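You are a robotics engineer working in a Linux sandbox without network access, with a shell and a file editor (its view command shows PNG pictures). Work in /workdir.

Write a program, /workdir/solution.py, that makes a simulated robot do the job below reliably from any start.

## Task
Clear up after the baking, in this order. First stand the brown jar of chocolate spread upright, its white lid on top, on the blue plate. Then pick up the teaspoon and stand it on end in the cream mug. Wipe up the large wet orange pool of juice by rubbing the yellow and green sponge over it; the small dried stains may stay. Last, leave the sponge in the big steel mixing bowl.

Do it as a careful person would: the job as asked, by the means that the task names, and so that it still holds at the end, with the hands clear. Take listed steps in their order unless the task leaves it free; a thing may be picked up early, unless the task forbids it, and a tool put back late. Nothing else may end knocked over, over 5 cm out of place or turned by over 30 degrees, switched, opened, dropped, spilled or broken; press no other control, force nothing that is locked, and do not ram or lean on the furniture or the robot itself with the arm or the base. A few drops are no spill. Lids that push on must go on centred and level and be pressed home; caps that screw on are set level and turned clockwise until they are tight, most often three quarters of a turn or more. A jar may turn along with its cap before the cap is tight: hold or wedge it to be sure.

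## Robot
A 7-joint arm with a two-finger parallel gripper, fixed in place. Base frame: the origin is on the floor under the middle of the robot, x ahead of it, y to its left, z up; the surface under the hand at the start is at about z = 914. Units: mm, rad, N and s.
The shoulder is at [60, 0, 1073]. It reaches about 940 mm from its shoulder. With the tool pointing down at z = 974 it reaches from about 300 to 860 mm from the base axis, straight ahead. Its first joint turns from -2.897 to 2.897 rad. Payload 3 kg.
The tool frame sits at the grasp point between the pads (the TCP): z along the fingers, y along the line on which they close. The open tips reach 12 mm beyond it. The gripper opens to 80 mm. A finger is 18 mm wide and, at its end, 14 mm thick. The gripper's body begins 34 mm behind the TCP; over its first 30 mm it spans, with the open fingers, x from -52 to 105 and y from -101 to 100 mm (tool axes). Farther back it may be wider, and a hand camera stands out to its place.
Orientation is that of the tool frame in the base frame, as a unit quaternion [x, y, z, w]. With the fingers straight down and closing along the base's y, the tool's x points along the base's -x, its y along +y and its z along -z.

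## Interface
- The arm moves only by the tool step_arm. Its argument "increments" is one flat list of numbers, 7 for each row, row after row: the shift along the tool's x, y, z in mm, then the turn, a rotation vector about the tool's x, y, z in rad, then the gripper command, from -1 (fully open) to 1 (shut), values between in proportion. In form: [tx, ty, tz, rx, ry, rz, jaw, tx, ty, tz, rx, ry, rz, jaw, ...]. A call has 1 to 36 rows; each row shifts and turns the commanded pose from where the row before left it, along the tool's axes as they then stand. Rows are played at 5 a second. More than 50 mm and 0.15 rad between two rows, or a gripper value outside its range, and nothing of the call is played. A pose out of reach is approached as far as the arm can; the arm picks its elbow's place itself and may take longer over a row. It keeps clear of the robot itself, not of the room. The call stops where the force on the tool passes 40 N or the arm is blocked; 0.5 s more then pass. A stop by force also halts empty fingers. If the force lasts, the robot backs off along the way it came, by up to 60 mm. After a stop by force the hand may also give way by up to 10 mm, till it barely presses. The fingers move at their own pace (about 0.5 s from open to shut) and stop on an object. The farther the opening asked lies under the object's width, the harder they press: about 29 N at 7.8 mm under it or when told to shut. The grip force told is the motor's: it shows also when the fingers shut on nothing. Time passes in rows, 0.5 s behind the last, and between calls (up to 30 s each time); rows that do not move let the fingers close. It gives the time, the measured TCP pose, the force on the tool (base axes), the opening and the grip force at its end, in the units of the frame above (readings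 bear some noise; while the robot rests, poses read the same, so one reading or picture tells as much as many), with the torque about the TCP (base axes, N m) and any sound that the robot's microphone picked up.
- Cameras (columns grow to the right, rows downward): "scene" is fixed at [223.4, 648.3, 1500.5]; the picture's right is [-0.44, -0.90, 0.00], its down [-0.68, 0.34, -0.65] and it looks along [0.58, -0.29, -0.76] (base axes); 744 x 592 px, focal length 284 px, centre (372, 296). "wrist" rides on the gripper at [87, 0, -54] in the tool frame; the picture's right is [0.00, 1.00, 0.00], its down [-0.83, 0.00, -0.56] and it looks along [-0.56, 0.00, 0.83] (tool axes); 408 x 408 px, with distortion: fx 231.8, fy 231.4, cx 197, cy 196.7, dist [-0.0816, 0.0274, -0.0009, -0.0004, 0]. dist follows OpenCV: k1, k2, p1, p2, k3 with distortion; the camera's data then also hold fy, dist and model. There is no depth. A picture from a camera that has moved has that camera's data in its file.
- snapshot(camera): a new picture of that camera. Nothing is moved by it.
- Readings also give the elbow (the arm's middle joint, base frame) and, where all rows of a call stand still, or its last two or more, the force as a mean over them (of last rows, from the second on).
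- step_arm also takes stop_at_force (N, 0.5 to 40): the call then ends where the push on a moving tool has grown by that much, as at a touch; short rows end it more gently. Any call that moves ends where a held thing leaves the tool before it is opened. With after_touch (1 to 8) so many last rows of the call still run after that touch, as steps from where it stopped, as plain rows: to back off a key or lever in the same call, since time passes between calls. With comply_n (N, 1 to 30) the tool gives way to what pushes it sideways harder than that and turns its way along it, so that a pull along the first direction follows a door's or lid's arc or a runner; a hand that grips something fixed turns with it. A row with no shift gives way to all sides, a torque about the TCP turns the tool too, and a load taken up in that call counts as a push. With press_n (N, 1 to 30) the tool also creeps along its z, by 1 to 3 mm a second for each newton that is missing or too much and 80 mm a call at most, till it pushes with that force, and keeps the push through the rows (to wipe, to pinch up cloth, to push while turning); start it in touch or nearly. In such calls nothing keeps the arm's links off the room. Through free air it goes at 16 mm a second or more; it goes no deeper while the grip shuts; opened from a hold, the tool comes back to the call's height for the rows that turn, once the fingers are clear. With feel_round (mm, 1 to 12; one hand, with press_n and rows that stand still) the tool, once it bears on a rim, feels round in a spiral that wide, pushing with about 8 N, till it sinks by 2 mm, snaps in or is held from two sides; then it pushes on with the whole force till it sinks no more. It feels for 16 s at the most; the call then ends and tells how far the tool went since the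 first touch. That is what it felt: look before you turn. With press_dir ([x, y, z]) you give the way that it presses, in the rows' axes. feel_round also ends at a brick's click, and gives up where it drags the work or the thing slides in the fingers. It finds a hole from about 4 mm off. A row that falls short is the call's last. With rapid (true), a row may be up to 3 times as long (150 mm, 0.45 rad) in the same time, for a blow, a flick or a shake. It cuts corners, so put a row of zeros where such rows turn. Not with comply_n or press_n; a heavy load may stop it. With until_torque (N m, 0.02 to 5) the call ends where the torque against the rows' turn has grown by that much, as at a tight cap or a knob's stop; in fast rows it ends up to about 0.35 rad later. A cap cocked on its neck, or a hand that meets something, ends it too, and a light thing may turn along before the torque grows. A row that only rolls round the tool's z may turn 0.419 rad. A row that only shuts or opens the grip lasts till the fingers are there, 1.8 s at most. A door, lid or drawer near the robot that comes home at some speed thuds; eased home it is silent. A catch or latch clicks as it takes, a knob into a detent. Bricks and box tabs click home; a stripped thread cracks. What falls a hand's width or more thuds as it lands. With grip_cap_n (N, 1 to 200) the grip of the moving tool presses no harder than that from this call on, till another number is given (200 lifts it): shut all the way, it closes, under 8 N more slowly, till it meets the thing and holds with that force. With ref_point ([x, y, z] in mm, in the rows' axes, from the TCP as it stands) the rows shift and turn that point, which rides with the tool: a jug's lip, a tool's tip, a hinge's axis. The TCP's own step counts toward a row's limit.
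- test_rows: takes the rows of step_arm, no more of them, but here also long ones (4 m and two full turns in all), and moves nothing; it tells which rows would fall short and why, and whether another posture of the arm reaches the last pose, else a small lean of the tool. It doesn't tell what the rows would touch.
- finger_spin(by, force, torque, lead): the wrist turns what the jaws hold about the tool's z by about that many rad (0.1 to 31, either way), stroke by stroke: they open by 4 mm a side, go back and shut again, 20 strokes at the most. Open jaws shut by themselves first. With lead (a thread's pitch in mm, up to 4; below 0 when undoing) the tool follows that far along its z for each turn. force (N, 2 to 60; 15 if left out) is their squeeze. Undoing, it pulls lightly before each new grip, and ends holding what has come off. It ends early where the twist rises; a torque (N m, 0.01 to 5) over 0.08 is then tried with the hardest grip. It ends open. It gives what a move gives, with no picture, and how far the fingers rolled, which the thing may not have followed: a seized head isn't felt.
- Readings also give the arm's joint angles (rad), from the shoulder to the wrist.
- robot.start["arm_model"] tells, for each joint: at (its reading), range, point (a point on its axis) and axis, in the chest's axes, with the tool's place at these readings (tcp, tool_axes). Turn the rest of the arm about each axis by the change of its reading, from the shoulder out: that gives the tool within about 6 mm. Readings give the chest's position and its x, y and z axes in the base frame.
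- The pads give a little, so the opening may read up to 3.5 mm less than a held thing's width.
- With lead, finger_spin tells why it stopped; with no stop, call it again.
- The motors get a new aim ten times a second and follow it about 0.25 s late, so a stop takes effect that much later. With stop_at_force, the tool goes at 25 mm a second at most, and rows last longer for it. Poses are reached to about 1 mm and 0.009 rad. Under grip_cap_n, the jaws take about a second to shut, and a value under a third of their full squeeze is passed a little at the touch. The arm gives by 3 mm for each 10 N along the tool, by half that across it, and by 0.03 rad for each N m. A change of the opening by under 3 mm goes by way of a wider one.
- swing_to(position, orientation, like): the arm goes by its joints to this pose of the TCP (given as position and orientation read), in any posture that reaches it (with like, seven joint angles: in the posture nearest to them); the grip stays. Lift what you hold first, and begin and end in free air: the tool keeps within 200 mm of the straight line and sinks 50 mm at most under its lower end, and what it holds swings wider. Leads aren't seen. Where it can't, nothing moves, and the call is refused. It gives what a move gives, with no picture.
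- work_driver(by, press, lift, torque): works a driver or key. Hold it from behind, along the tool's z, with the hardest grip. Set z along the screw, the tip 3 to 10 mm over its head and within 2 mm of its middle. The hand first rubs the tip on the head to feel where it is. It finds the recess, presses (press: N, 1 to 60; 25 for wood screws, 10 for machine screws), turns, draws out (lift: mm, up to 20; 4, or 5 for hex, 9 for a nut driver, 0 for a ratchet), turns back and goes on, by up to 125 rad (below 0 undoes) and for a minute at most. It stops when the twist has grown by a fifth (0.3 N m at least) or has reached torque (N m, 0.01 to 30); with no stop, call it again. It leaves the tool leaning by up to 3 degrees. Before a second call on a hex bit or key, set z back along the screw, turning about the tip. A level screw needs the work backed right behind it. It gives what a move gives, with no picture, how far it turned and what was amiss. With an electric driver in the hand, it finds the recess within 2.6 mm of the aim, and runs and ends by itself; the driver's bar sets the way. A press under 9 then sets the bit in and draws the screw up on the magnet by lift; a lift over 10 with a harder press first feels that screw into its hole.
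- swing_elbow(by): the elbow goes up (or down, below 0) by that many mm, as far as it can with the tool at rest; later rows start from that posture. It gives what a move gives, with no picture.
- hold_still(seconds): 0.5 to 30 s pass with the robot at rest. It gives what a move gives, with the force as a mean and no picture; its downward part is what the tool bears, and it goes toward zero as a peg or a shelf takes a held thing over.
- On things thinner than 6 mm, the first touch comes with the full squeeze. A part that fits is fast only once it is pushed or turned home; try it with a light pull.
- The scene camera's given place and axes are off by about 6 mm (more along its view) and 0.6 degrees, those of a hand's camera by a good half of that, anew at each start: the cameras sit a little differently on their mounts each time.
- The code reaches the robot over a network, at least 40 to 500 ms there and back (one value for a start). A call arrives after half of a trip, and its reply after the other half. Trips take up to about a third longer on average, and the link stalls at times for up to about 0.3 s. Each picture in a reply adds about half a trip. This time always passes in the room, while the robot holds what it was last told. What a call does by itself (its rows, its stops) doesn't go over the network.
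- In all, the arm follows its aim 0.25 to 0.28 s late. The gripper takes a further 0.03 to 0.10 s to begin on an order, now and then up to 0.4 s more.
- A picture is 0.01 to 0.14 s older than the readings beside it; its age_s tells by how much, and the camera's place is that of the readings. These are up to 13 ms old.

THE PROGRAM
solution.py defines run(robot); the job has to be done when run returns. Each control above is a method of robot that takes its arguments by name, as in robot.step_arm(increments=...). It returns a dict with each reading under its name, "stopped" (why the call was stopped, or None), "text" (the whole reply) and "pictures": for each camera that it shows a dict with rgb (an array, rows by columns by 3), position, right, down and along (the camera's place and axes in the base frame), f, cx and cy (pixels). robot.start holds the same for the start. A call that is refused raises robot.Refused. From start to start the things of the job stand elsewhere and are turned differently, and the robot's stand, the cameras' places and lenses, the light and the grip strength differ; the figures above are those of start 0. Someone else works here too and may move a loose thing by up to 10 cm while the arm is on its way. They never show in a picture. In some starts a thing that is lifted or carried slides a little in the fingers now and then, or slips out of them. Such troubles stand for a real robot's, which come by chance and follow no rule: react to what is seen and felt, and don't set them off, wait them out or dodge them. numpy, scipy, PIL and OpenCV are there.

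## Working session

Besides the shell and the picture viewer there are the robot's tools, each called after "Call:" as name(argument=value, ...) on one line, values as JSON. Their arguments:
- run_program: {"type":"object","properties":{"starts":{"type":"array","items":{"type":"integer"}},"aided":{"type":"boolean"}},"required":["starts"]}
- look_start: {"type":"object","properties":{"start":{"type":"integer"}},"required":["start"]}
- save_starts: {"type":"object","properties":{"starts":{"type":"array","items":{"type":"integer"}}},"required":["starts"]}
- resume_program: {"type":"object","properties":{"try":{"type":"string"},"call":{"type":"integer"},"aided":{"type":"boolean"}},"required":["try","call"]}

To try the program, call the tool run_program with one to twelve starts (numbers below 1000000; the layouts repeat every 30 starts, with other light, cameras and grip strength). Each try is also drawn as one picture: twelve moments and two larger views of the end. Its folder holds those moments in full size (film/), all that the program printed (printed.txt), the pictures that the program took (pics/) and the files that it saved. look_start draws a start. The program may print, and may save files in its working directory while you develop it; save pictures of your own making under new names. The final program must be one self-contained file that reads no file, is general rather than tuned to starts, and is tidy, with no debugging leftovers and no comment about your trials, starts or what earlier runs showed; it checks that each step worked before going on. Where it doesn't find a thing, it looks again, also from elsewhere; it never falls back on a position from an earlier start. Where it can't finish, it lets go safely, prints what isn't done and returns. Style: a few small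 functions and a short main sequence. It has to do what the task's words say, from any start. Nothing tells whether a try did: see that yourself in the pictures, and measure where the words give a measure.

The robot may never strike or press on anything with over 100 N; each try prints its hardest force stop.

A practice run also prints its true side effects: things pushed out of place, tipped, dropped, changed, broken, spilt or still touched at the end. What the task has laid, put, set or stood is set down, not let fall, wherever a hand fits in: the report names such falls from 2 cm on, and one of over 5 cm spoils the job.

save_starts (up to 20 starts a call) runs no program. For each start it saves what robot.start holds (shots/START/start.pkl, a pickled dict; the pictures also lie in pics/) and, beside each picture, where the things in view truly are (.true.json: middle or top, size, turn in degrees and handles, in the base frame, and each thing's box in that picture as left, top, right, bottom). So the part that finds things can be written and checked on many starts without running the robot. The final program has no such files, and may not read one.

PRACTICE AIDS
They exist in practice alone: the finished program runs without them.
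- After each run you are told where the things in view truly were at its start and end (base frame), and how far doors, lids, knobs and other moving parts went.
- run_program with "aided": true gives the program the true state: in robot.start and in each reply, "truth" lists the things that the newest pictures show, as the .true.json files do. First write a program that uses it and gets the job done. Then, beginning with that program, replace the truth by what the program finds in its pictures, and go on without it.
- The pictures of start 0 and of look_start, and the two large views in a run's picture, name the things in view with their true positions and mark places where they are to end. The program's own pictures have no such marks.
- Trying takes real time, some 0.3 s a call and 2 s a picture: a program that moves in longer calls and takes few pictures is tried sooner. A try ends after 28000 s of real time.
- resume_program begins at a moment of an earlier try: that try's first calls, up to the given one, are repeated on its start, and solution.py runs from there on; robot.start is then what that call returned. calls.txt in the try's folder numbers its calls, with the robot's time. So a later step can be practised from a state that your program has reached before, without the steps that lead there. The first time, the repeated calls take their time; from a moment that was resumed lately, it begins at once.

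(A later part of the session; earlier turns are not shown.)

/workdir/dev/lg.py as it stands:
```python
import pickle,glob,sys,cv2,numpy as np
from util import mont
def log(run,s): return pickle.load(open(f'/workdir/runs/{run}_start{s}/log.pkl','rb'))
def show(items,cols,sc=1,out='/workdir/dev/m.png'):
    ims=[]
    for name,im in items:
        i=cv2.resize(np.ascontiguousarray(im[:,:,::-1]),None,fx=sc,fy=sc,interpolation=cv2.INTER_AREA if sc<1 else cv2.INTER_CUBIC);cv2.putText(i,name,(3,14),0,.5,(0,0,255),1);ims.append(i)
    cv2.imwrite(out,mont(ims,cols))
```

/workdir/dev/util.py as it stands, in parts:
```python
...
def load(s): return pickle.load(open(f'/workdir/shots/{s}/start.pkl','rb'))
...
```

```bash
cd /workdir && grep -n -B3 -A2 stop runs/007_start5/spy.txt | head -80; cat dev/exp1.py
```

```text
4-4 step_arm 8.9 [266.5, 466.5, 1008.6] F [0.3, -1.1, 0.4] w 35.8 q [1.11, 0.18, 0.19, 1.98, -0.41, 1.41, -0.61]  @ move:143 travel:160
5-5 snapshot wrist  @
6-6 step_arm 10.4 [264.2, 467.8, 942.0] F [-0.4, -0.1, -0.6] w 35.8 q [1.11, 0.28, 0.19, 2.03, -0.45, 1.28, -0.55]  @ move:143
7:7 step_arm 12.5 [264.4, 468.3, 929.1] F [0.5, -0.2, -0.4] w 35.6 q [1.11, 0.3, 0.19, 2.04, -0.45, 1.26, -0.53] stopped in row 6: the force on the tool changed by as much as was asked; the commanded pose now lies on the row's line, as far along as the tool got stopped in row 6: the force on the tool changed by as much as was asked; the commanded pose now lies on the row's line, as far along as the tool got @ feel:166
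8-8 step_arm 13.4 [264.4, 468.3, 929.2] F [0.1, -0.3, 0.2] w 35.8 q [1.11, 0.3, 0.19, 2.04, -0.45, 1.26, -0.53]  @ move:143
9-9 step_arm 14.9 [263.6, 468.6, 930.4] F [-0.1, -0.7, -0.2] w 7.7 q [1.11, 0.3, 0.19, 2.04, -0.45, 1.26, -0.53]  @ grip:171
--
15-15 step_arm 24.0 [265.1, 468.6, 931.8] F [-0.1, -0.2, 0.1] w 35.6 q [1.07, 0.3, 0.23, 2.03, -0.46, 1.27, -0.53]  @ grip:171
16-16 step_arm 25.1 [263.6, 469.0, 969.6] F [-0.6, -0.2, -0.7] w 35.6 q [1.07, 0.24, 0.24, 2.01, -0.44, 1.34, -0.56]  @ move:143
17-17 step_arm 26.1 [265.4, 470.0, 944.0] F [-0.4, 0.4, 0.4] w 35.6 q [1.06, 0.29, 0.24, 2.02, -0.46, 1.29, -0.54]  @ move:143
18:18 step_arm 28.0 [265.6, 467.7, 929.0] F [-0.6, -0.5, 0.8] w 35.6 q [1.06, 0.3, 0.24, 2.04, -0.47, 1.26, -0.53] stopped in row 6: the force on the tool changed by as much as was asked; the commanded pose now lies on the row's line, as far along as the tool got stopped in row 6: the force on the tool changed by as much as was asked; the commanded pose now lies on the row's line, as far along as the tool got @ feel:166
19-19 step_arm 29.0 [265.1, 467.1, 930.5] F [-0.5, 0.1, 0.4] w 35.6 q [1.06, 0.3, 0.24, 2.04, -0.47, 1.26, -0.53]  @ move:143
20-20 step_arm 30.3 [265.1, 467.2, 930.2] F [-0.5, -0.4, 2.8] w 7.7 q [1.06, 0.3, 0.24, 2.04, -0.47, 1.26, -0.53]  @ grip:171
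--
26-26 step_arm 39.5 [264.1, 468.9, 930.7] F [-0.3, -0.1, 0.4] w 35.3 q [1.03, 0.3, 0.27, 2.03, -0.47, 1.27, -0.52]  @ grip:171
27-27 step_arm 41.0 [261.6, 469.1, 970.9] F [0.4, 0.0, -0.4] w 35.3 q [1.03, 0.24, 0.29, 2.02, -0.45, 1.34, -0.57]  @ move:143
28-28 step_arm 41.9 [262.8, 467.2, 942.6] F [-0.7, 0.1, 0.1] w 35.3 q [1.02, 0.28, 0.28, 2.04, -0.47, 1.28, -0.54]  @ move:143
29:29 step_arm 44.0 [264.0, 469.3, 929.2] F [0.1, 0.4, 0.0] w 35.3 q [1.02, 0.31, 0.28, 2.04, -0.49, 1.26, -0.53] stopped in row 6: the force on the tool changed by as much as was asked; the commanded pose now lies on the row's line, as far along as the tool got stopped in row 6: the force on the tool changed by as much as was asked; the commanded pose now lies on the row's line, as far along as the tool got @ feel:166
30-30 step_arm 44.9 [264.1, 469.3, 929.2] F [-0.3, -0.7, 0.2] w 35.3 q [1.02, 0.31, 0.28, 2.04, -0.49, 1.26, -0.53]  @ move:143
31-31 step_arm 46.4 [264.1, 469.3, 929.2] F [-0.3, -1.1, 2.1] w 7.9 q [1.02, 0.31, 0.28, 2.04, -0.49, 1.26, -0.53]  @ grip:171
--
37-37 step_arm 55.7 [263.1, 467.6, 931.7] F [-0.1, 0.3, 0.1] w 35.4 q [0.99, 0.3, 0.31, 2.05, -0.49, 1.26, -0.52]  @ grip:171
38-38 step_arm 56.8 [266.7, 457.5, 969.7] F [0.4, -0.6, 0.0] w 35.4 q [0.98, 0.22, 0.32, 2.05, -0.45, 1.33, -0.56]  @ move:143
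39-39 step_arm 57.7 [267.3, 458.3, 941.7] F [-0.5, 1.1, 0.4] w 35.4 q [0.98, 0.27, 0.31, 2.06, -0.48, 1.28, -0.53]  @ move:143
40:40 step_arm 59.6 [269.6, 459.6, 929.2] F [-0.5, -0.5, 0.8] w 35.4 q [0.98, 0.29, 0.31, 2.06, -0.49, 1.26, -0.52] stopped in row 6: the force on the tool changed by as much as was asked; the commanded pose now lies on the row's line, as far along as the tool got stopped in row 6: the force on the tool changed by as much as was asked; the commanded pose now lies on the row's line, as far along as the tool got @ feel:166
41-41 step_arm 60.6 [269.6, 459.5, 930.1] F [-0.2, 0.3, -0.5] w 35.4 q [0.98, 0.29, 0.31, 2.07, -0.49, 1.25, -0.52]  @ move:143
42-42 step_arm 61.9 [269.5, 459.4, 930.1] F [0.3, 0.2, 0.1] w 6.9 q [0.98, 0.29, 0.31, 2.07, -0.49, 1.26, -0.52]  @ grip:171
--
48-48 step_arm 71.3 [268.2, 458.6, 932.3] F [-0.1, 0.2, -0.2] w 35.9 q [0.95, 0.28, 0.34, 2.07, -0.49, 1.26, -0.52]  @ grip:171
49-49 step_arm 72.4 [268.1, 458.3, 969.7] F [-0.4, 1.2, -0.4] w 35.9 q [0.95, 0.22, 0.35, 2.05, -0.46, 1.33, -0.56]  @ move:143
50-50 step_arm 73.4 [268.2, 458.8, 942.9] F [-0.7, 0.7, 1.2] w 35.9 q [0.95, 0.27, 0.35, 2.06, -0.49, 1.29, -0.53]  @ move:143
51:51 step_arm 75.3 [268.2, 460.3, 929.0] F [0.9, -0.6, 1.0] w 36.2 q [0.95, 0.3, 0.35, 2.06, -0.5, 1.26, -0.51] stopped in row 6: the force on the tool changed by as much as was asked; the commanded pose now lies on the row's line, as far along as the tool got stopped in row 6: the force on the tool changed by as much as was asked; the commanded pose now lies on the row's line, as far along as the tool got @ feel:166
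52-52 step_arm 76.2 [267.6, 460.6, 929.3] F [0.3, 0.2, 1.0] w 35.8 q [0.95, 0.3, 0.35, 2.06, -0.5, 1.26, -0.51]  @ move:143
53-53 step_arm 77.8 [267.6, 460.6, 929.2] F [-0.8, 0.9, -0.2] w 7.1 q [0.95, 0.3, 0.35, 2.06, -0.5, 1.26, -0.51]  @ grip:171
--
59-59 step_arm 87.0 [269.0, 460.0, 932.2] F [0.2, 0.1, -1.0] w 36.1 q [0.93, 0.29, 0.37, 2.06, -0.5, 1.27, -0.51]  @ grip:171
60-60 step_arm 88.1 [271.4, 451.2, 969.5] F [0.3, 0.1, -0.1] w 36.1 q [0.91, 0.21, 0.38, 2.07, -0.47, 1.32, -0.56]  @ move:143
61-61 step_arm 89.0 [271.2, 452.3, 942.7] F [1.3, -0.6, 0.4] w 36.1 q [0.91, 0.26, 0.37, 2.08, -0.49, 1.28, -0.53]  @ move:143
62:62 step_arm 91.1 [272.3, 449.2, 929.4] F [-0.5, 0.4, 1.5] w 36.1 q [0.91, 0.27, 0.37, 2.1, -0.51, 1.25, -0.52] stopped in row 6: the force on the tool changed by as much as was asked; the commanded pose now lies on the row's line, as far along as the tool got stopped in row 6: the force on the tool changed by as much as was asked; the commanded pose now lies on the row's line, as far along as the tool got @ feel:166
63-63 step_arm 92.0 [271.9, 448.3, 929.2] F [0.4, 0.0, -0.6] w 36.0 q [0.91, 0.27, 0.37, 2.1, -0.5, 1.25, -0.52]  @ move:143
64-64 step_arm 93.6 [273.1, 448.6, 929.0] F [-0.9, 0.4, 0.6] w 7.1 q [0.91, 0.28, 0.37, 2.09, -0.51, 1.25, -0.51]  @ grip:171
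--
70-70 step_arm 102.8 [271.7, 450.0, 931.1] F [-0.3, -0.2, 0.5] w 35.8 q [0.89, 0.27, 0.39, 2.09, -0.51, 1.26, -0.51]  @ grip:171
71-71 step_arm 104.2 [262.7, 467.8, 970.3] F [-0.6, -0.2, 0.2] w 35.8 q [0.85, 0.18, 0.42, 2.1, -0.39, 1.2, -0.6]  @ move:143
72-72 step_arm 105.0 [263.0, 467.9, 942.0] F [-0.6, 0.4, 0.9] w 35.8 q [0.85, 0.22, 0.41, 2.12, -0.41, 1.14, -0.57]  @ move:143
73:73 step_arm 107.0 [261.5, 468.1, 928.7] F [-0.7, 0.5, -0.2] w 35.8 q [0.86, 0.25, 0.41, 2.13, -0.43, 1.11, -0.56] stopped in row 6: the force on the tool changed by as much as was asked; the commanded pose now lies on the row's line, as far along as the tool got stopped in row 6: the force on the tool changed by as much as was asked; the commanded pose now lies on the row's line, as far along as the tool got @ feel:166
74-74 step_arm 108.1 [261.4, 468.1, 929.9] F [-0.5, 0.2, 0.3] w 35.8 q [0.86, 0.24, 0.41, 2.13, -0.42, 1.11, -0.56]  @ move:143
75-75 step_arm 109.6 [260.7, 468.8, 929.5] F [-0.1, 0.9, 1.1] w 7.6 q [0.86, 0.25, 0.41, 2.13, -0.43, 1.12, -0.55]  @ grip:171
--
81-81 step_arm 118.6 [261.3, 467.4, 931.4] F [0.1, 0.0, -0.4] w 35.6 q [0.84, 0.24, 0.43, 2.13, -0.43, 1.12, -0.55]  @ grip:171
82-82 step_arm 119.8 [259.2, 465.8, 969.6] F [0.6, 1.0, 0.2] w 35.6 q [0.83, 0.17, 0.45, 2.12, -0.38, 1.18, -0.6]  @ move:143
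83-83 step_arm 120.7 [260.5, 468.1, 942.3] F [-0.5, 0.4, 0.3] w 35.6 q [0.84, 0.23, 0.44, 2.12, -0.42, 1.15, -0.56]  @ move:143
84:84 step_arm 122.7 [260.4, 467.6, 928.9] F [-0.3, -0.2, 0.6] w 35.5 q [0.84, 0.25, 0.43, 2.13, -0.44, 1.12, -0.55] stopped in row 6: the force on the tool changed by as much as was asked; the commanded pose now lies on the row's line, as far along as the tool got stopped in row 6: the force on the tool changed by as much as was asked; the commanded pose now lies on the row's line, as far along as the tool got @ feel:166
85-85 step_arm 123.6 [262.0, 467.9, 928.7] F [-0.4, 0.2, -0.3] w 35.6 q [0.84, 0.25, 0.43, 2.13, -0.44, 1.12, -0.55]  @ move:143
86-86 step_arm 124.9 [261.0, 467.2, 929.0] F [-0.9, 0.0, -0.4] w 7.9 q [0.83, 0.25, 0.43, 2.13, -0.43, 1.11, -0.55]  @ grip:171
--
92-92 step_arm 134.1 [260.2, 467.2, 932.7] F [0.3, 0.2, 0.0] w 35.9 q [0.82, 0.24, 0.45, 2.13, -0.43, 1.13, -0.55]  @ grip:171
93-93 step_arm 135.2 [264.2, 459.8, 969.2] F [0.2, -0.1, -0.5] w 35.9 q [0.8, 0.16, 0.46, 2.13, -0.38, 1.18, -0.61]  @ move:143
94-94 step_arm 136.1 [262.2, 460.4, 940.8] F [0.5, 0.6, 0.2] w 35.9 q [0.81, 0.21, 0.46, 2.15, -0.42, 1.13, -0.56]  @ move:143
95:95 step_arm 138.2 [265.5, 460.7, 929.0] F [-0.3, -0.7, 2.6] w 35.9 q [0.81, 0.24, 0.45, 2.15, -0.44, 1.1, -0.55] stopped in row 6: the force on the tool changed by as much as was asked; the commanded pose now lies on the row's line, as far along as the tool got stopped in row 6: the force on the tool changed by as much as was asked; the commanded pose now lies on the row's line, as far along as the tool got @ feel:166
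96-96 step_arm 139.1 [266.1, 461.6, 928.8] F [0.2, -0.4, -0.4] w 35.9 q [0.81, 0.24, 0.45, 2.15, -0.44, 1.11, -0.55]  @ move:143
97-97 step_arm 140.4 [265.5, 460.7, 929.0] F [-0.2, 0.6, 0.3] w 7.0 q [0.81, 0.23, 0.45, 2.15, -0.44, 1.1, -0.55]  @ grip:171
--
103-103 step_arm 149.9 [265.6, 460.6, 931.2] F [0.4, 0.6, 0.3] w 36.2 q [0.79, 0.24, 0.47, 2.15, -0.44, 1.12, -0.56]  @ grip:171
104-104 step_arm 151.5 [261.6, 470.5, 970.3] F [-0.9, -0.1, 0.4] w 36.2 q [0.91, 0.35, 0.47, 1.91, -0.57, 1.53, -0.47]  @ move:143
105-105 step_arm 152.6 [262.4, 468.4, 939.5] F [0.2, 0.3, 0.4] w 36.2 q [0.91, 0.39, 0.46, 1.94, -0.59, 1.48, -0.44]  @ move:143
106:106 step_arm 154.8 [261.1, 466.9, 929.2] F [0.2, 0.0, 0.9] w 36.5 q [0.91, 0.4, 0.46, 1.95, -0.6, 1.46, -0.43] stopped in row 6: the force on the tool changed by as much as was asked; the commanded pose now lies on the row's line, as far along as the tool got stopped in row 6: the force on the tool changed by as much as was asked; the commanded pose now lies on the row's line, as far along as the tool got @ feel:166
107-107 step_arm 155.7 [260.1, 467.6, 930.3] F [-1.2, 0.4, 0.2] w 36.0 q [0.91, 0.4, 0.46, 1.94, -0.6, 1.46, -0.43]  @ move:143
108-108 step_arm 157.0 [260.1, 467.6, 929.9] F [-0.5, 0.1, 2.5] w 7.7 q [0.91, 0.4, 0.46, 1.94, -0.6, 1.46, -0.42]  @ grip:171
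--
114-114 step_arm 166.7 [260.9, 467.0, 931.9] F [0.2, 0.5, -0.2] w 35.6 q [0.9, 0.4, 0.47, 1.94, -0.6, 1.47, -0.43]  @ grip:171
115-115 step_arm 167.8 [266.3, 458.8, 970.8] F [-0.3, -0.9, 0.0] w 35.6 q [0.88, 0.32, 0.48, 1.96, -0.58, 1.51, -0.49]  @ move:143
116-116 step_arm 168.7 [264.3, 457.4, 942.1] F [-0.3, -0.3, -0.3] w 35.6 q [0.89, 0.36, 0.47, 1.98, -0.6, 1.46, -0.46]  @ move:143
117:117 step_arm 170.7 [266.7, 458.3, 929.1] F [0.0, 0.3, 0.5] w 35.6 q [0.89, 0.38, 0.47, 1.98, -0.61, 1.44, -0.44] stopped in row 6: the force on the tool changed by as much as was asked; the commanded pose now lies on the row's line, as far along as the tool got stopped in row 6: the force on the tool changed by as much as was asked; the commanded pose now lies on the row's line, as far along as the tool got @ feel:166
118-118 step_arm 171.6 [266.8, 458.3, 929.2] F [0.3, 0.6, -0.5] w 35.6 q [0.89, 0.38, 0.47, 1.98, -0.62, 1.44, -0.44]  @ move:143
119-119 step_arm 172.9 [266.8, 458.3, 929.1] F [-0.5, -0.2, -0.3] w 6.9 q [0.89, 0.38, 0.47, 1.98, -0.62, 1.44, -0.44]  @ grip:171
--
125-125 step_arm 182.2 [267.3, 458.4, 932.6] F [0.2, 0.4, 0.7] w 36.0 q [0.88, 0.38, 0.48, 1.98, -0.61, 1.45, -0.45]  @ grip:171
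126-126 step_arm 183.5 [259.2, 467.5, 971.1] F [0.0, 0.3, -0.3] w 36.0 q [0.82, 0.25, 0.51, 2.02, -0.5, 1.36, -0.53]  @ move:143
127-127 step_arm 184.4 [258.2, 466.5, 942.3] F [-0.2, 0.1, -0.4] w 36.0 q [0.83, 0.3, 0.5, 2.04, -0.53, 1.31, -0.49]  @ move:143
def run(robot):
    robot=Spy(robot);arm=Arm(robot);T=robot.T
    def held():
        p,R=arm.measured();t=T['teaspoon'];c=np.array(t['centre']);ax=c-t['handles'][0];ax/=np.linalg.norm(ax)
        f,top=t['foot_top_z'];return 'tilt %d w %.1f dz %.0f'%(t['tilt'],arm.state['width'],c[2]-p[2])
    sp=true_spoon(T);first=True
    for lean,back,clear,cap in [(.55,44,1,200),(.55,44,1,200),(.55,44,0,200),(.55,34,1,200),(.55,34,0,200),(.55,25,0,200),(.4,44,1,200),(.4,44,0,200),(.4,34,0,200),(.7,44,0,200),(.7,34,0,200),(.55,44,0,12),(.55,34,0,12),(0,34,0,200),(0,44,0,200),(.2,34,0,200)]:
        for k in range(2):
            sp=true_spoon(T);pose,tip,axis=spoon_grip(sp,back,lean)
            arm.grip(36)
            if first: arm.travel(shifted(pose,80*UP));robot.snapshot(camera='wrist');first=False
            else: arm.move(shifted(arm.pose,30*UP),shifted(pose,40*UP))
            arm.move(shifted(pose,12*UP))
            if apart(sp,true_spoon(T))<3: break
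        arm.feel(shifted(pose,-5*UP),3,3);z=arm.pose[2]
        arm.move(shifted(arm.pose,clear*UP));arm.grip(0,grip_cap_n=cap);arm.grip(0);a=held()
        arm.move(shifted(pose,30*UP),step=8);b=held()
        arm.move(shifted(pose,90*UP));c=held()
        arm.move(shifted(pose,np.array([40,0,90])),shifted(pose,np.array([-40,30,120])),shifted(pose,90*UP));d=held()
        print(lean,back,clear,cap,'z %.1f'%(z-pose[2]),'|',a,'|',b,'|',c,'|',d,arm.state['grasp_force'],flush=True)
        arm.move(shifted(pose,2*UP),step=15)
```

```bash
cd /workdir && grep -h stopped runs/007_start5/spy.txt | grep -v "as much as was asked" | cut -c1-420 | head; echo; grep -c . runs/007_start5/spy.txt; ls runs/006_start36 runs/006_start38; cat runs/006_start36/printed.txt; cut -c1-260 runs/006_start36/out.txt; grep -n -i -E "stop|force" runs/006_start36/calls.txt | cut -c1-200 | head -20
```

```text
150 step_arm 219.6 [263.2, 461.0, 926.4] F [-0.2, -0.4, 0.0] w 36.1 q [0.63, 0.1, 0.53, 2.37, -0.09, 0.68, -0.87] stopped in row 6: the force on the tool passed its limit at 40 N (the readings are from after the stop); the commanded pose is now the measured one stops so far: 1, the hardest at 40 N stopped in row 6: the force on the tool passed its limit at 40 N (the readings are from after the stop); the commanded po

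179
runs/006_start36:
calls.txt
film
film.png
log.pkl
out.txt
pics
printed.txt
solution.py

runs/006_start38:
calls.txt
film
film.png
log.pkl
out.txt
pics
printed.txt
solution.py
jarlow t 15.3 pose [420.0, -270.0, 1065.0, 2.5, 0.0] q [-0.527, -0.284, -0.112, 2.395, -0.037, 1.033, 0.024] err [ 0.2  0.  -0.1] F [-0.4, 0.5, 0.3] w 80.2 0.0 None 
jar t 20.8 pose [420.0, -270.0, 1018.0, 2.5, 0.0] q [-0.524, -0.225, -0.119, 2.468, -0.031, 0.899, 0.023] err [-0.2 -0.1 -0.4] F [-0.1, 0.6, 0.9] w 71.6 33.3 None 
plate t 25.4 pose [387.0, -647.0, 1100.0, 2.04, 0.0] q [-0.866, 0.62, -0.37, 1.136, 0.216, 1.422, -0.099] err [-1.9 -1.1  1.3] F [-0.7, 0.1, -4.8] w 71.6 33.5 None 
down t 29.1 pose [386.7, -646.1, 1019.8, 2.04, 0.0] q [-0.873, 0.627, -0.321, 1.325, 0.202, 1.22, -0.101] err [0. 0. 0.] F [0.2, 0.2, -4.7] w 71.6 32.5 stopped in row 6: the for 
direct False 41 [614.85 -17.93 929.12   3.04  -0.3 ] [ 96.   0. -21.] reach True
touch True plan z 929.1 t 57.2 pose [613.6, -17.7, 928.5, 3.04, -0.3] q [-0.232, 0.148, 0.188, 2.405, -0.148, 0.298, 0.192] err [0. 0. 0.] F [-0.1, 0.7, 0.6] w 35.8 0.1 stopped in row 10: the fo 
spoon t 60.1 pose [613.6, -17.7, 929.5, 3.04, -0.3] q [-0.232, 0.145, 0.188, 2.405, -0.148, 0.297, 0.192] err [ 0.2 -0.2 -0.1] F [0.3, -0.7, 0.3] w 6.9 33.1 None 
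lifted t 62.0 pose [614.85, -17.93, 1039.12, 3.04, -0.3] q [-0.234, -0.061, 0.204, 2.33, -0.017, 0.574, 0.089] err [ 0.3 -0.4 -1.3] F [-0.2, -0.3, 0.0] w 6.9 33.2 None 
[588.0, -15.0, 1030.0] [140.0, 29.0, 14.0] 174.0 0 [1022.0, 1037.0]
held [ 95.   3. -21.] angle -0.30 0 6.9
laid True [539.5  27.  929.1   4.7  -0.3] t 73.3 pose [539.9, 27.4, 929.3, 4.74, -0.3] q [0.159, 0.04, -0.169, 2.429, 0.464, 0.737, -1.969] err [0. 0. 0.] F [-0.5, -0.6, 0.7] w 6.9 33.2 stopped in row 9: the for 
direct True 5 [540.23  43.99 929.98   4.73   0.7 ] [81. -0. 80.] reach True
touch True plan z 930.0 t 86.5 pose [540.6, 44.0, 928.9, 4.73, 0.7] q [0.141, 0.157, 0.161, 2.295, -0.803, 1.093, -0.75] err [0. 0. 0.] F [-1.1, -0.7, 1.0] w 35.4 0.1 stopped in row 10: the fo 
spoon t 88.9 pose [540.6, 44.0, 929.9, 4.73, 0.7] q [0.14, 0.154, 0.159, 2.299, -0.808, 1.087, -0.757] err [ 0.6 -0.8  0.4] F [-0.5, 0.3, 0.6] w 7.2 32.9 None 
lifted t 91.0 pose [540.23, 43.99, 1039.98, 4.73, 0.7] q [0.147, -0.038, 0.175, 2.239, -0.693, 1.271, -0.941] err [-0.5  0.1  0.7] F [0.4, -0.1, -0.7] w 7.2 32.7 None 
[540.0, 0.0, 1032.0] [140.0, 29.0, 14.0] -90.0 5 [1023.0, 1040.0]
held [78.  1. 85.] angle 0.79 5 7.2
stand 12.0 [ 683.26 -120.09 1035.68    2.95   -0.78] True
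held [79. -1. 82.] angle 0.73 86 7.2
held [83.  3. 79.] angle 0.68 88 7.2
over t 101.3 pose [679.99, -119.46, 1147.83, 2.95, -0.84] q [-0.202, -0.052, 0.01, 2.283, -0.003, 0.075, 0.01] err [ 0.7 -0.1  1. ] F [-0.5, -0.7, -0.6] w 7.2 32.6 None 
in True plan 1034.8 t 106.9 pose [679.0, -117.6, 1034.6, 2.95, -0.84] q [-0.154, 0.147, -0.04, 2.377, -0.03, -0.22, 0.031] err [0. 0. 0.] F [0.6, 0.5, 0.5] w 7.2 33.0 stopped in row 16: the fo 
[686.0, -118.0, 991.0] [140.0, 29.0, 14.0] 155.0 88 [921.0, 1061.0]
[705.0, -120.0, 987.0] [140.0, 29.0, 14.0] 174.0 75 [916.0, 1057.0]
sponge t 127.2 pose [725.0, 38.0, 936.0, 4.6, 0.0] q [0.093, 0.494, -0.038, 1.733, 0.021, 0.908, -1.414] err [0.1 0.6 0.9] F [1.0, 0.3, 1.4] w 37.2 8.1 None 
lifted t 129.1 pose [725.0, 38.0, 1046.0, 4.6, 0.0] q [0.084, 0.386, -0.031, 1.607, 0.012, 1.147, -1.412] err [ 1.7 -0.8  0.4] F [-0.5, -0.3, -0.3] w 37.5 8.4 None 
[727.0, 36.0, 1038.0] 1055.0
wipe touch True t 137.8 pose [420.1, 19.8, 935.9, 3.69, -0.0] q [0.007, -0.333, 0.054, 2.826, 0.026, 0.649, -0.515] err [0. 0. 0.] F [0.5, 0.1, 1.0] w 37.5 8.7 stopped in row 7: the for 
True
wiped t 144.1 pose [455.1, 64.8, 935.9, 3.69, -0.0] q [0.068, -0.206, 0.098, 2.709, 0.038, 0.637, -0.428] err [-1.2 -0.5 -3.5] F [0.6, -2.9, 4.4] w 37.5 8.9 None 
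[419.0, 20.0, 1048.0] 1065.0
bowl True t 156.7 pose [420.5, -270.5, 939.1, 2.5, -0.0] q [-0.387, -0.08, -0.257, 2.545, -0.04, 0.67, 0.026] err [0. 0. 0.] F [-0.4, 0.1, 0.9] w 37.2 9.0 stopped in row 20: the fo 
[420.0, -270.0, 934.0] 951.0
```

```bash
cd /workdir && python3 -c "
import json,pickle
print(open('shots/0/pics/000_wrist.json').read())
d=pickle.load(open('shots/0/start.pkl','rb'))
print(d.keys())
for k,v in d['pictures']['wrist'].items(): print(k, v if k!='rgb' else v.shape)
for k,v in d['pictures']['scene'].items(): print(k, v if k!='rgb' else v.shape)
for x in json.load(open('shots/0/pics/000_scene.true.json'))['things']: print(x)
"
```

```text
{"position": [298.7, 135.5, 1335.4], "right": [-0.0003, 1.0, -0.0009], "down": [0.8268, 0.0007, 0.5625], "along": [0.5625, -0.0006, -0.8268], "f": 231.8, "cx": 197.0, "cy": 196.7, "fy": 231.4, "dist": [-0.0816, 0.0274, -0.0009, -0.0004, 0], "model": "radial", "age_s": 0.037}
dict_keys(['stopped', 'text', 'time', 'position', 'orientation', 'ft_force', 'wrist_torque', 'width', 'grasp_force', 'joint angles', 'elbow', 'chest position', 'chest axes', 'pictures', 'arm_model'])
position [ 298.7  135.5 1335.4]
right [-3.e-04  1.e+00 -9.e-04]
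down [8.268e-01 7.000e-04 5.625e-01]
along [ 5.625e-01 -6.000e-04 -8.268e-01]
f 231.8
cx 197.0
cy 196.7
fy 231.4
dist [-0.0816  0.0274 -0.0009 -0.0004  0.    ]
model radial
age_s 0.037
rgb (408, 408, 3)
position [ 223.4  648.3 1500.5]
right [-0.4416 -0.8972  0.    ]
down [-0.6849  0.3371 -0.646 ]
along [ 0.5796 -0.2853 -0.7634]
f 283.6
cx 372.0
cy 296.0
age_s 0.038
rgb (592, 744, 3)
{'name': 'choc spread jar', 'centre': [453.0, 212.0, 973.0], 'size': [78.0, 78.0, 110.0], 'yaw': -45.0, 'tilt': 0, 'foot_top_z': [918.0, 1028.0], 'box': [474, 298, 518, 340]}
{'name': 'side plate', 'centre': [741.0, -85.0, 924.0], 'size': [200.0, 197.0, 20.0], 'yaw': -62.0, 'tilt': 0, 'foot_top_z': [914.0, 934.0], 'box': [471, 210, 533, 247]}
{'name': 'teaspoon', 'centre': [363.0, 464.0, 921.0], 'size': [140.0, 29.0, 14.0], 'yaw': -177.0, 'tilt': 0, 'foot_top_z': [914.0, 928.0], 'handles': [[383.0, 465.0, 921.0]], 'box': [404, 377, 448, 437]}
{'name': 'mug', 'centre': [548.0, 595.0, 961.0], 'size': [116.0, 78.0, 95.0], 'yaw': -66.0, 'tilt': 0, 'foot_top_z': [914.0, 1009.0], 'handles': [[570.0, 546.0, 969.0]], 'box': [301, 325, 349, 379]}
{'name': 'sponge', 'centre': [395.0, 676.0, 930.0], 'corners': [[405.0, 729.0, 943.0], [350.0, 706.0, 917.0], [384.0, 623.0, 917.0], [440.0, 646.0, 931.0]], 'top_z': 946.0, 'box': [289, 406, 349, 472]}
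{'name': 'steel mixing bowl', 'centre': [453.0, 212.0, 976.0], 'size': [260.0, 256.0, 125.0], 'yaw': -45.0, 'tilt': 0, 'foot_top_z': [914.0, 1039.0], 'box': [446, 256, 573, 356]}
{'name': 'lid', 'centre': [453.0, 212.0, 1021.0], 'size': [74.0, 73.0, 20.0], 'yaw': -45.0, 'tilt': 0, 'foot_top_z': [1011.0, 1031.0], 'box': [486, 286, 523, 317]}
```

```bash
cd /workdir/dev && python3 -c "
from lg import *
L=log('006',36)
print([l[0] for l in L])
show([(l[0],l[1]['rgb']) for l in L if l[1]['rgb'].shape[0]==408][:20],5,0.9)
"
```

```text
['cal', 'cal', 'cal', 'jarlow', 'plate', 'plate', 'jaronplate', 'survey', 'survey', 'survey', 'survey', 'survey', 'scene', 'spoonhigh', 'spoonlow', 'spoonheld', 'spoonhigh', 'spoonhigh', 'spoonlow', 'spoonheld', 'mugready', 'mugover', 'mughalf', 'mugin', 'mugafter', 'muginto', 'spongehigh', 'spongelow', 'spongeheld', 'pool', 'poolscene', 'pool', 'poolscene', 'bowl', 'bowl', 'bowl', 'end', 'endscene']
```

View /workdir/dev/m.png

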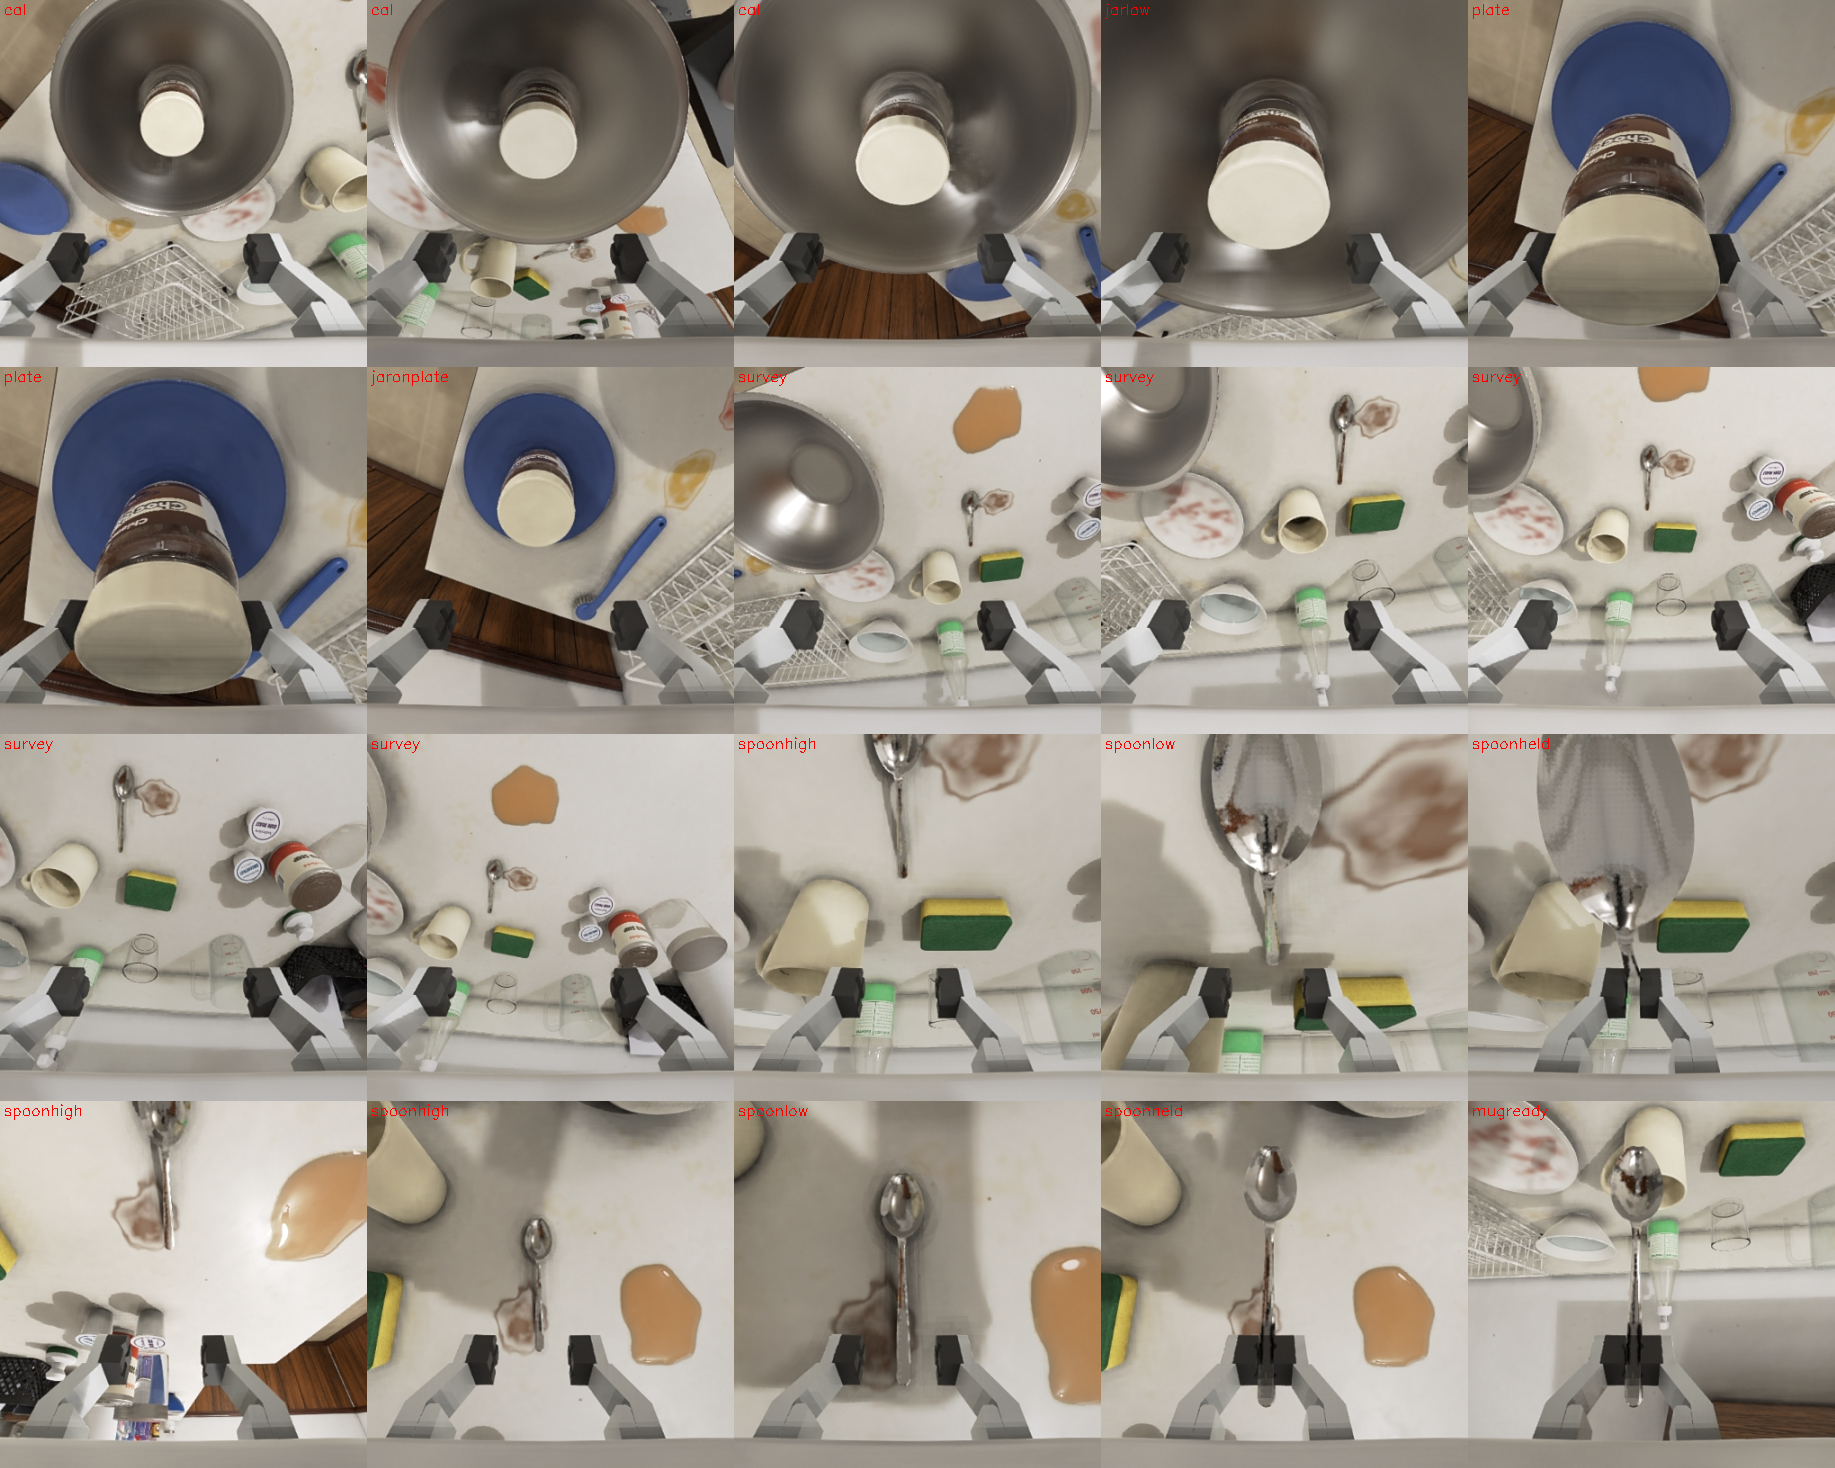

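```bash
cd /workdir/dev && python3 -c "
from lg import *
from util import *
show([(str(s),load(s)['pictures']['scene']['rgb']) for s in range(0,30)],6,0.43)
"
```

```text
(no output)
```

View /workdir/dev/m.png

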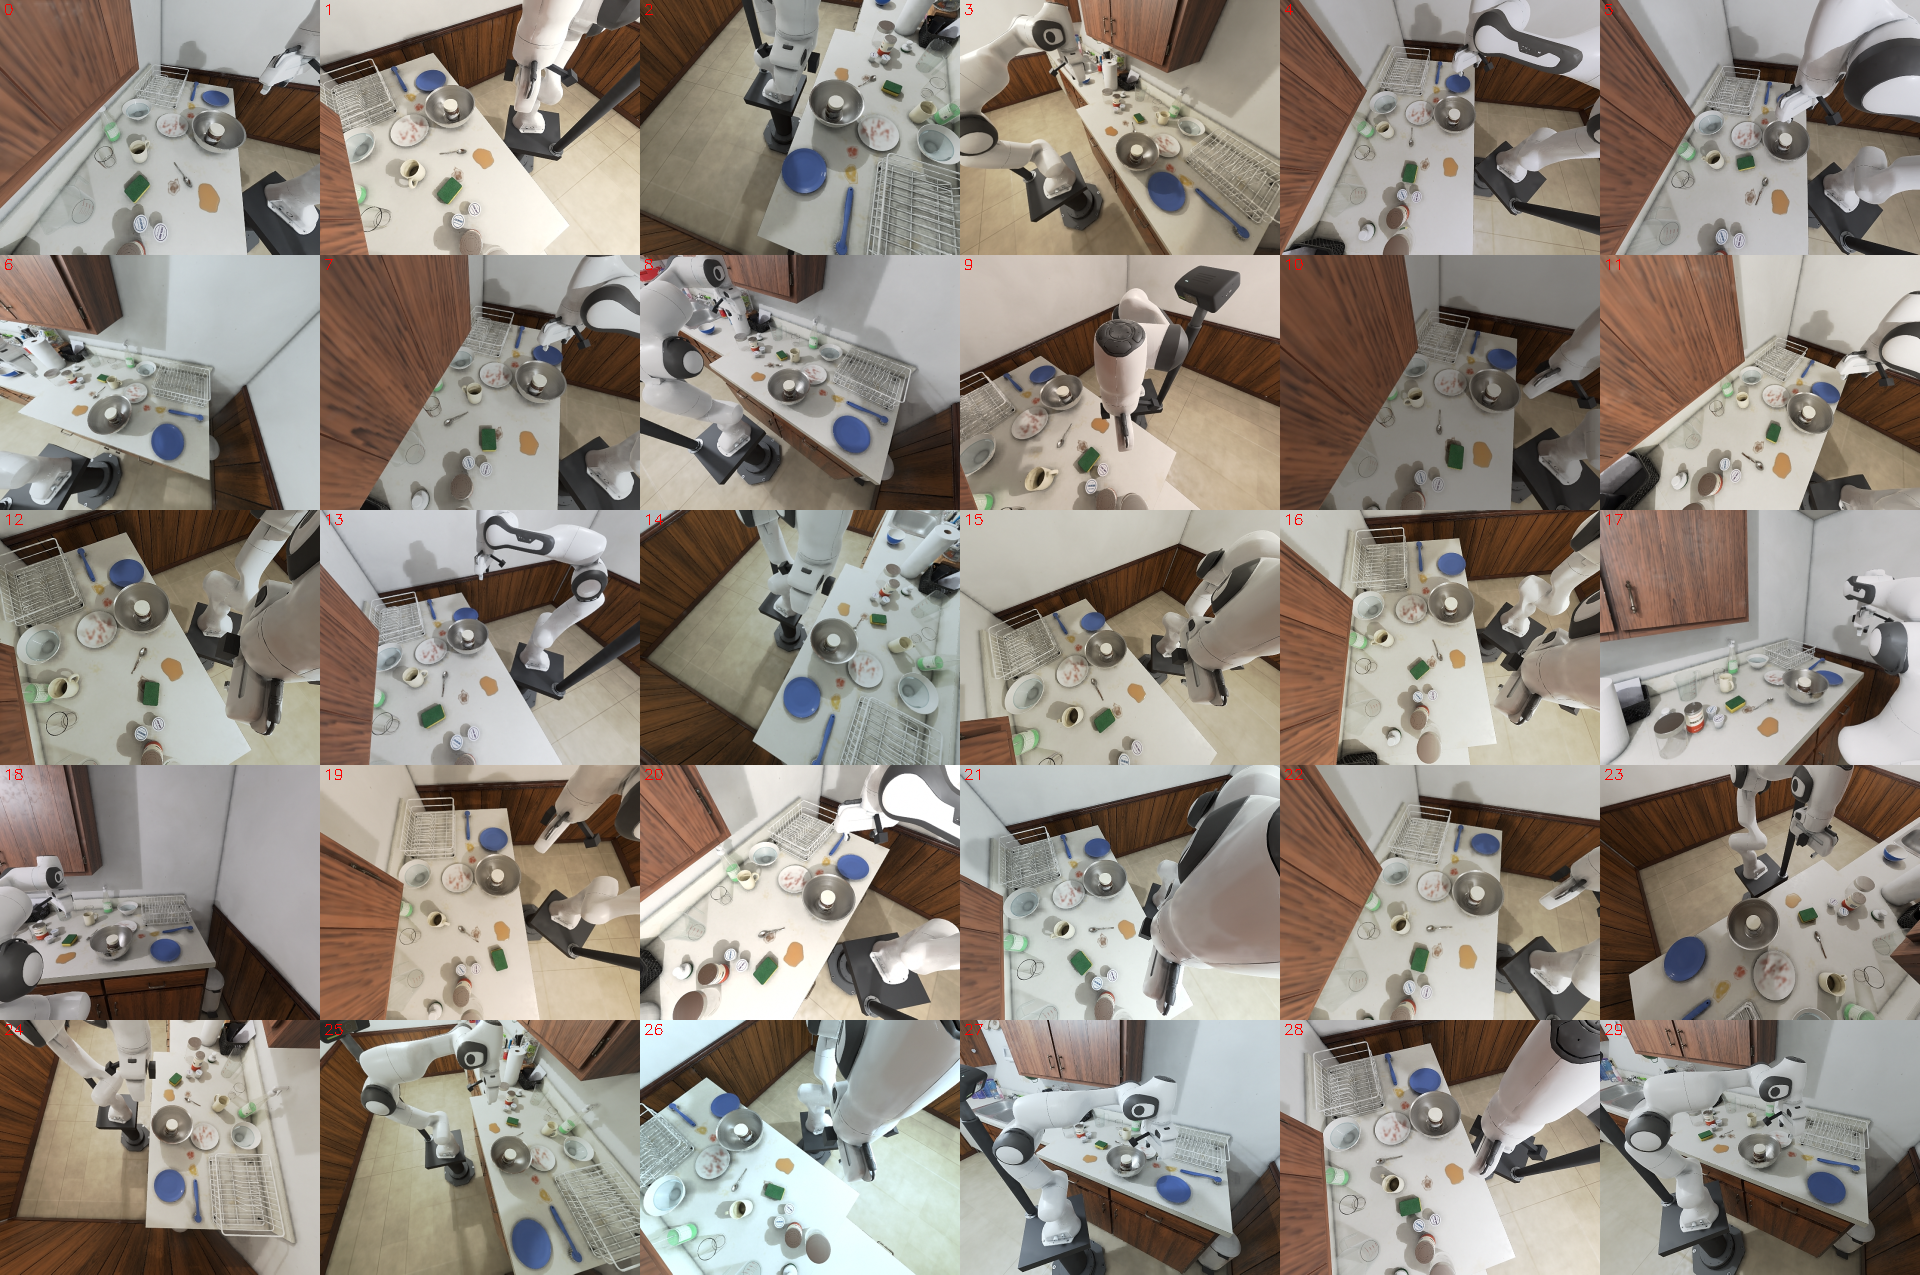

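```bash
cd /workdir/dev && cat > t_col.py <<'E'
from lg import *
from util import *
np.set_printoptions(suppress=True,linewidth=200,precision=2)
for s in (32,33,34,36,37,38,39,40,41,42):
    L=log('006',s);out=[]
    for tag,p,T,st in L:
        if p['rgb'].shape[0]!=408: continue
        g=np.log(p['rgb'][:260].astype(float)+4).reshape(-1,3);c=np.c_[g[:,0]-g[:,1],g[:,1]-g[:,2],np.exp(g[:,1])]
        m=(np.abs(c[:,:2]).max(1)<.22)&(c[:,2]<250);m&=c[:,2]>np.median(c[m,2]);out.append(np.median(c[m],0))
    out=np.array(out);print(s,p['rgb'].shape,L[0][1]['f'],L[0][1]['dist']);print(' r',out[:,0]);print(' y',out[:,1]);print(' l',out[:,2].round())
E
python3 t_col.py
```

```text
32 (408, 408, 3) 231.8 [-0.08  0.03 -0.   -0.    0.  ]
 r [-0.03 -0.02 -0.02 -0.02 -0.02 -0.02 -0.03 -0.03 -0.03 -0.03 -0.03 -0.02 -0.03 -0.03 -0.03]
 y [ 0.01  0.03  0.02  0.02  0.02  0.02  0.02  0.    0.    0.    0.    0.    0.   -0.01  0.  ]
 l [177. 123. 114. 100. 146. 138. 170. 189. 192. 185. 190. 205. 196. 190. 190.]
33 (592, 744, 3) 231.8 [-0.08  0.03 -0.   -0.    0.  ]
 r [0.05 0.07 0.07 0.07 0.05 0.05 0.05 0.04 0.04 0.04 0.04 0.04 0.04 0.04 0.04 0.04 0.04 0.07 0.04 0.04 0.04 0.04 0.04 0.04 0.04 0.04 0.04 0.04 0.04 0.04 0.05 0.07 0.06 0.04]
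 y [0.08 0.09 0.1  0.1  0.09 0.09 0.08 0.05 0.05 0.05 0.05 0.04 0.05 0.05 0.05 0.05 0.05 0.1  0.05 0.06 0.06 0.07 0.07 0.07 0.06 0.05 0.05 0.04 0.05 0.05 0.07 0.1  0.09 0.06]
 l [191. 156. 122. 110. 159. 163. 172. 195. 196. 194. 195. 186. 176. 183. 202. 191. 182. 148. 196. 202. 192. 187. 168. 193. 194. 190. 185. 188. 198. 191. 177. 128. 147. 186.]
34 (592, 744, 3) 231.8 [-0.08  0.03 -0.   -0.    0.  ]
 r [0.03 0.05 0.06 0.07 0.05 0.05 0.04 0.03 0.03 0.02 0.02 0.02 0.02 0.02 0.02 0.02 0.02 0.02 0.03 0.02 0.03 0.02 0.03 0.02 0.02 0.02 0.04 0.07 0.06 0.03]
 y [0.06 0.08 0.1  0.1  0.09 0.1  0.09 0.04 0.05 0.04 0.04 0.03 0.05 0.05 0.05 0.05 0.05 0.05 0.09 0.05 0.06 0.04 0.05 0.04 0.04 0.04 0.06 0.11 0.09 0.05]
 l [218. 158. 131. 110. 172. 172. 198. 224. 243. 213. 200. 217. 202. 204. 206. 201. 206. 218. 207. 222. 202. 192. 204. 208. 211. 224. 164. 122. 157. 209.]
36 (592, 744, 3) 231.8 [-0.08  0.03 -0.   -0.    0.  ]
 r [0.04 0.05 0.06 0.06 0.05 0.05 0.05 0.02 0.03 0.02 0.02 0.02 0.03 0.03 0.03 0.02 0.03 0.03 0.03 0.02 0.02 0.02 0.03 0.02 0.03 0.02 0.02 0.02 0.02 0.02 0.05 0.06 0.05 0.03]
 y [0.08 0.08 0.09 0.1  0.09 0.09 0.09 0.04 0.05 0.04 0.04 0.03 0.05 0.06 0.05 0.03 0.05 0.06 0.05 0.05 0.06 0.06 0.09 0.06 0.05 0.04 0.04 0.04 0.03 0.03 0.08 0.11 0.08 0.06]
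 l [191. 142. 122. 103. 167. 170. 175. 204. 204. 215. 196. 207. 199. 195. 185. 227. 198. 194. 203. 198. 191. 215. 220. 212. 211. 209. 200. 220. 215. 210. 173. 109. 151. 189.]
37 (408, 408, 3) 231.8 [-0.08  0.03 -0.   -0.    0.  ]
 r [-0.01 -0.01 -0.01 -0.01 -0.01 -0.01 -0.02 -0.02 -0.02 -0.02 -0.02 -0.02 -0.02 -0.02 -0.02 -0.02 -0.02 -0.02 -0.02]
 y [0.03 0.05 0.04 0.04 0.05 0.05 0.05 0.01 0.02 0.01 0.01 0.01 0.02 0.02 0.02 0.02 0.02 0.02 0.02]
 l [195. 136. 111. 113. 156. 141. 152. 203. 186. 221. 219. 215. 206. 200. 193. 189. 178. 187. 178.]
38 (592, 744, 3) 231.8 [-0.08  0.03 -0.   -0.    0.  ]
 r [ 0.    0.02  0.02  0.02  0.01  0.    0.01 -0.01 -0.01 -0.   -0.01 -0.01 -0.01  0.02 -0.01  0.03 -0.   -0.01 -0.01 -0.01  0.   -0.01 -0.   -0.01 -0.01 -0.01 -0.01 -0.01  0.01  0.03  0.02  0.  ]
 y [ 0.01  0.01  0.02  0.02  0.01  0.01  0.01 -0.01 -0.01 -0.01 -0.01 -0.02 -0.01  0.03 -0.01  0.03 -0.01 -0.02 -0.02  0.    0.03 -0.01 -0.   -0.02 -0.01 -0.01 -0.02 -0.02  0.    0.03  0.01 -0.01]
 l [169. 135. 118. 119. 182. 177. 177. 188. 185. 197. 197. 206. 185. 139. 179. 151. 200. 164. 186. 185. 189. 190. 204. 194. 213. 203. 210. 197. 180. 129. 143. 179.]
39 (408, 408, 3) 231.8 [-0.08  0.03 -0.   -0.    0.  ]
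 r [0.03 0.05 0.07 0.07 0.05 0.05 0.05 0.03 0.03 0.03 0.03 0.03 0.03 0.03]
 y [0.08 0.09 0.12 0.11 0.11 0.11 0.11 0.06 0.07 0.07 0.06 0.06 0.07 0.07]
 l [203. 151. 142. 116. 179. 178. 192. 234. 229. 235. 234. 232. 224. 203.]
40 (592, 744, 3) 231.8 [-0.08  0.03 -0.   -0.    0.  ]
 r [0.02 0.04 0.05 0.06 0.02 0.03 0.02 0.01 0.01 0.   0.   0.   0.01 0.01 0.01 0.01 0.   0.01 0.   0.01 0.   0.   0.01 0.01 0.01 0.   0.01 0.   0.   0.   0.01 0.06 0.06 0.01]
 y [0.09 0.13 0.14 0.14 0.12 0.12 0.12 0.07 0.08 0.06 0.05 0.06 0.09 0.08 0.09 0.08 0.07 0.07 0.07 0.08 0.08 0.09 0.11 0.09 0.09 0.06 0.08 0.07 0.05 0.05 0.08 0.15 0.13 0.08]
 l [183. 156. 148. 110. 169. 170. 187. 198. 201. 218. 235. 216. 193. 201. 199. 206. 208. 204. 214. 210. 197. 220. 224. 208. 193. 195. 187. 209. 212. 230. 204. 120. 143. 212.]
41 (592, 744, 3) 231.8 [-0.08  0.03 -0.   -0.    0.  ]
 r [0.02 0.04 0.04 0.04 0.03 0.03 0.03 0.01 0.01 0.01 0.01 0.01 0.01 0.01 0.01 0.01 0.02 0.02 0.01 0.01 0.   0.01 0.02 0.01 0.02 0.01 0.02 0.01 0.01 0.02 0.02 0.04 0.04 0.02]
 y [0.09 0.1  0.12 0.11 0.11 0.12 0.11 0.05 0.06 0.05 0.04 0.04 0.04 0.04 0.04 0.05 0.07 0.1  0.06 0.06 0.06 0.06 0.1  0.07 0.07 0.06 0.06 0.06 0.05 0.05 0.07 0.11 0.1  0.06]
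 l [184. 151. 114. 122. 176. 172. 172. 210. 199. 216. 201. 213. 193. 196. 227. 210. 197. 168. 219. 180. 201. 196. 197. 193. 193. 200. 199. 207. 186. 193. 183. 134. 136. 197.]
42 (408, 408, 3) 231.8 [-0.08  0.03 -0.   -0.    0.  ]
 r [0.01 0.02 0.02 0.02 0.01 0.01 0.01 0.01 0.   0.01 0.01 0.01 0.   0.   0.   0.   0.   0.  ]
 y [0.03 0.05 0.06 0.06 0.05 0.05 0.05 0.02 0.02 0.02 0.02 0.02 0.02 0.02 0.02 0.02 0.02 0.02]
 l [204. 169. 150. 117. 200. 189. 210. 209. 207. 230. 229. 229. 218. 214. 219. 224. 229. 213.]
```

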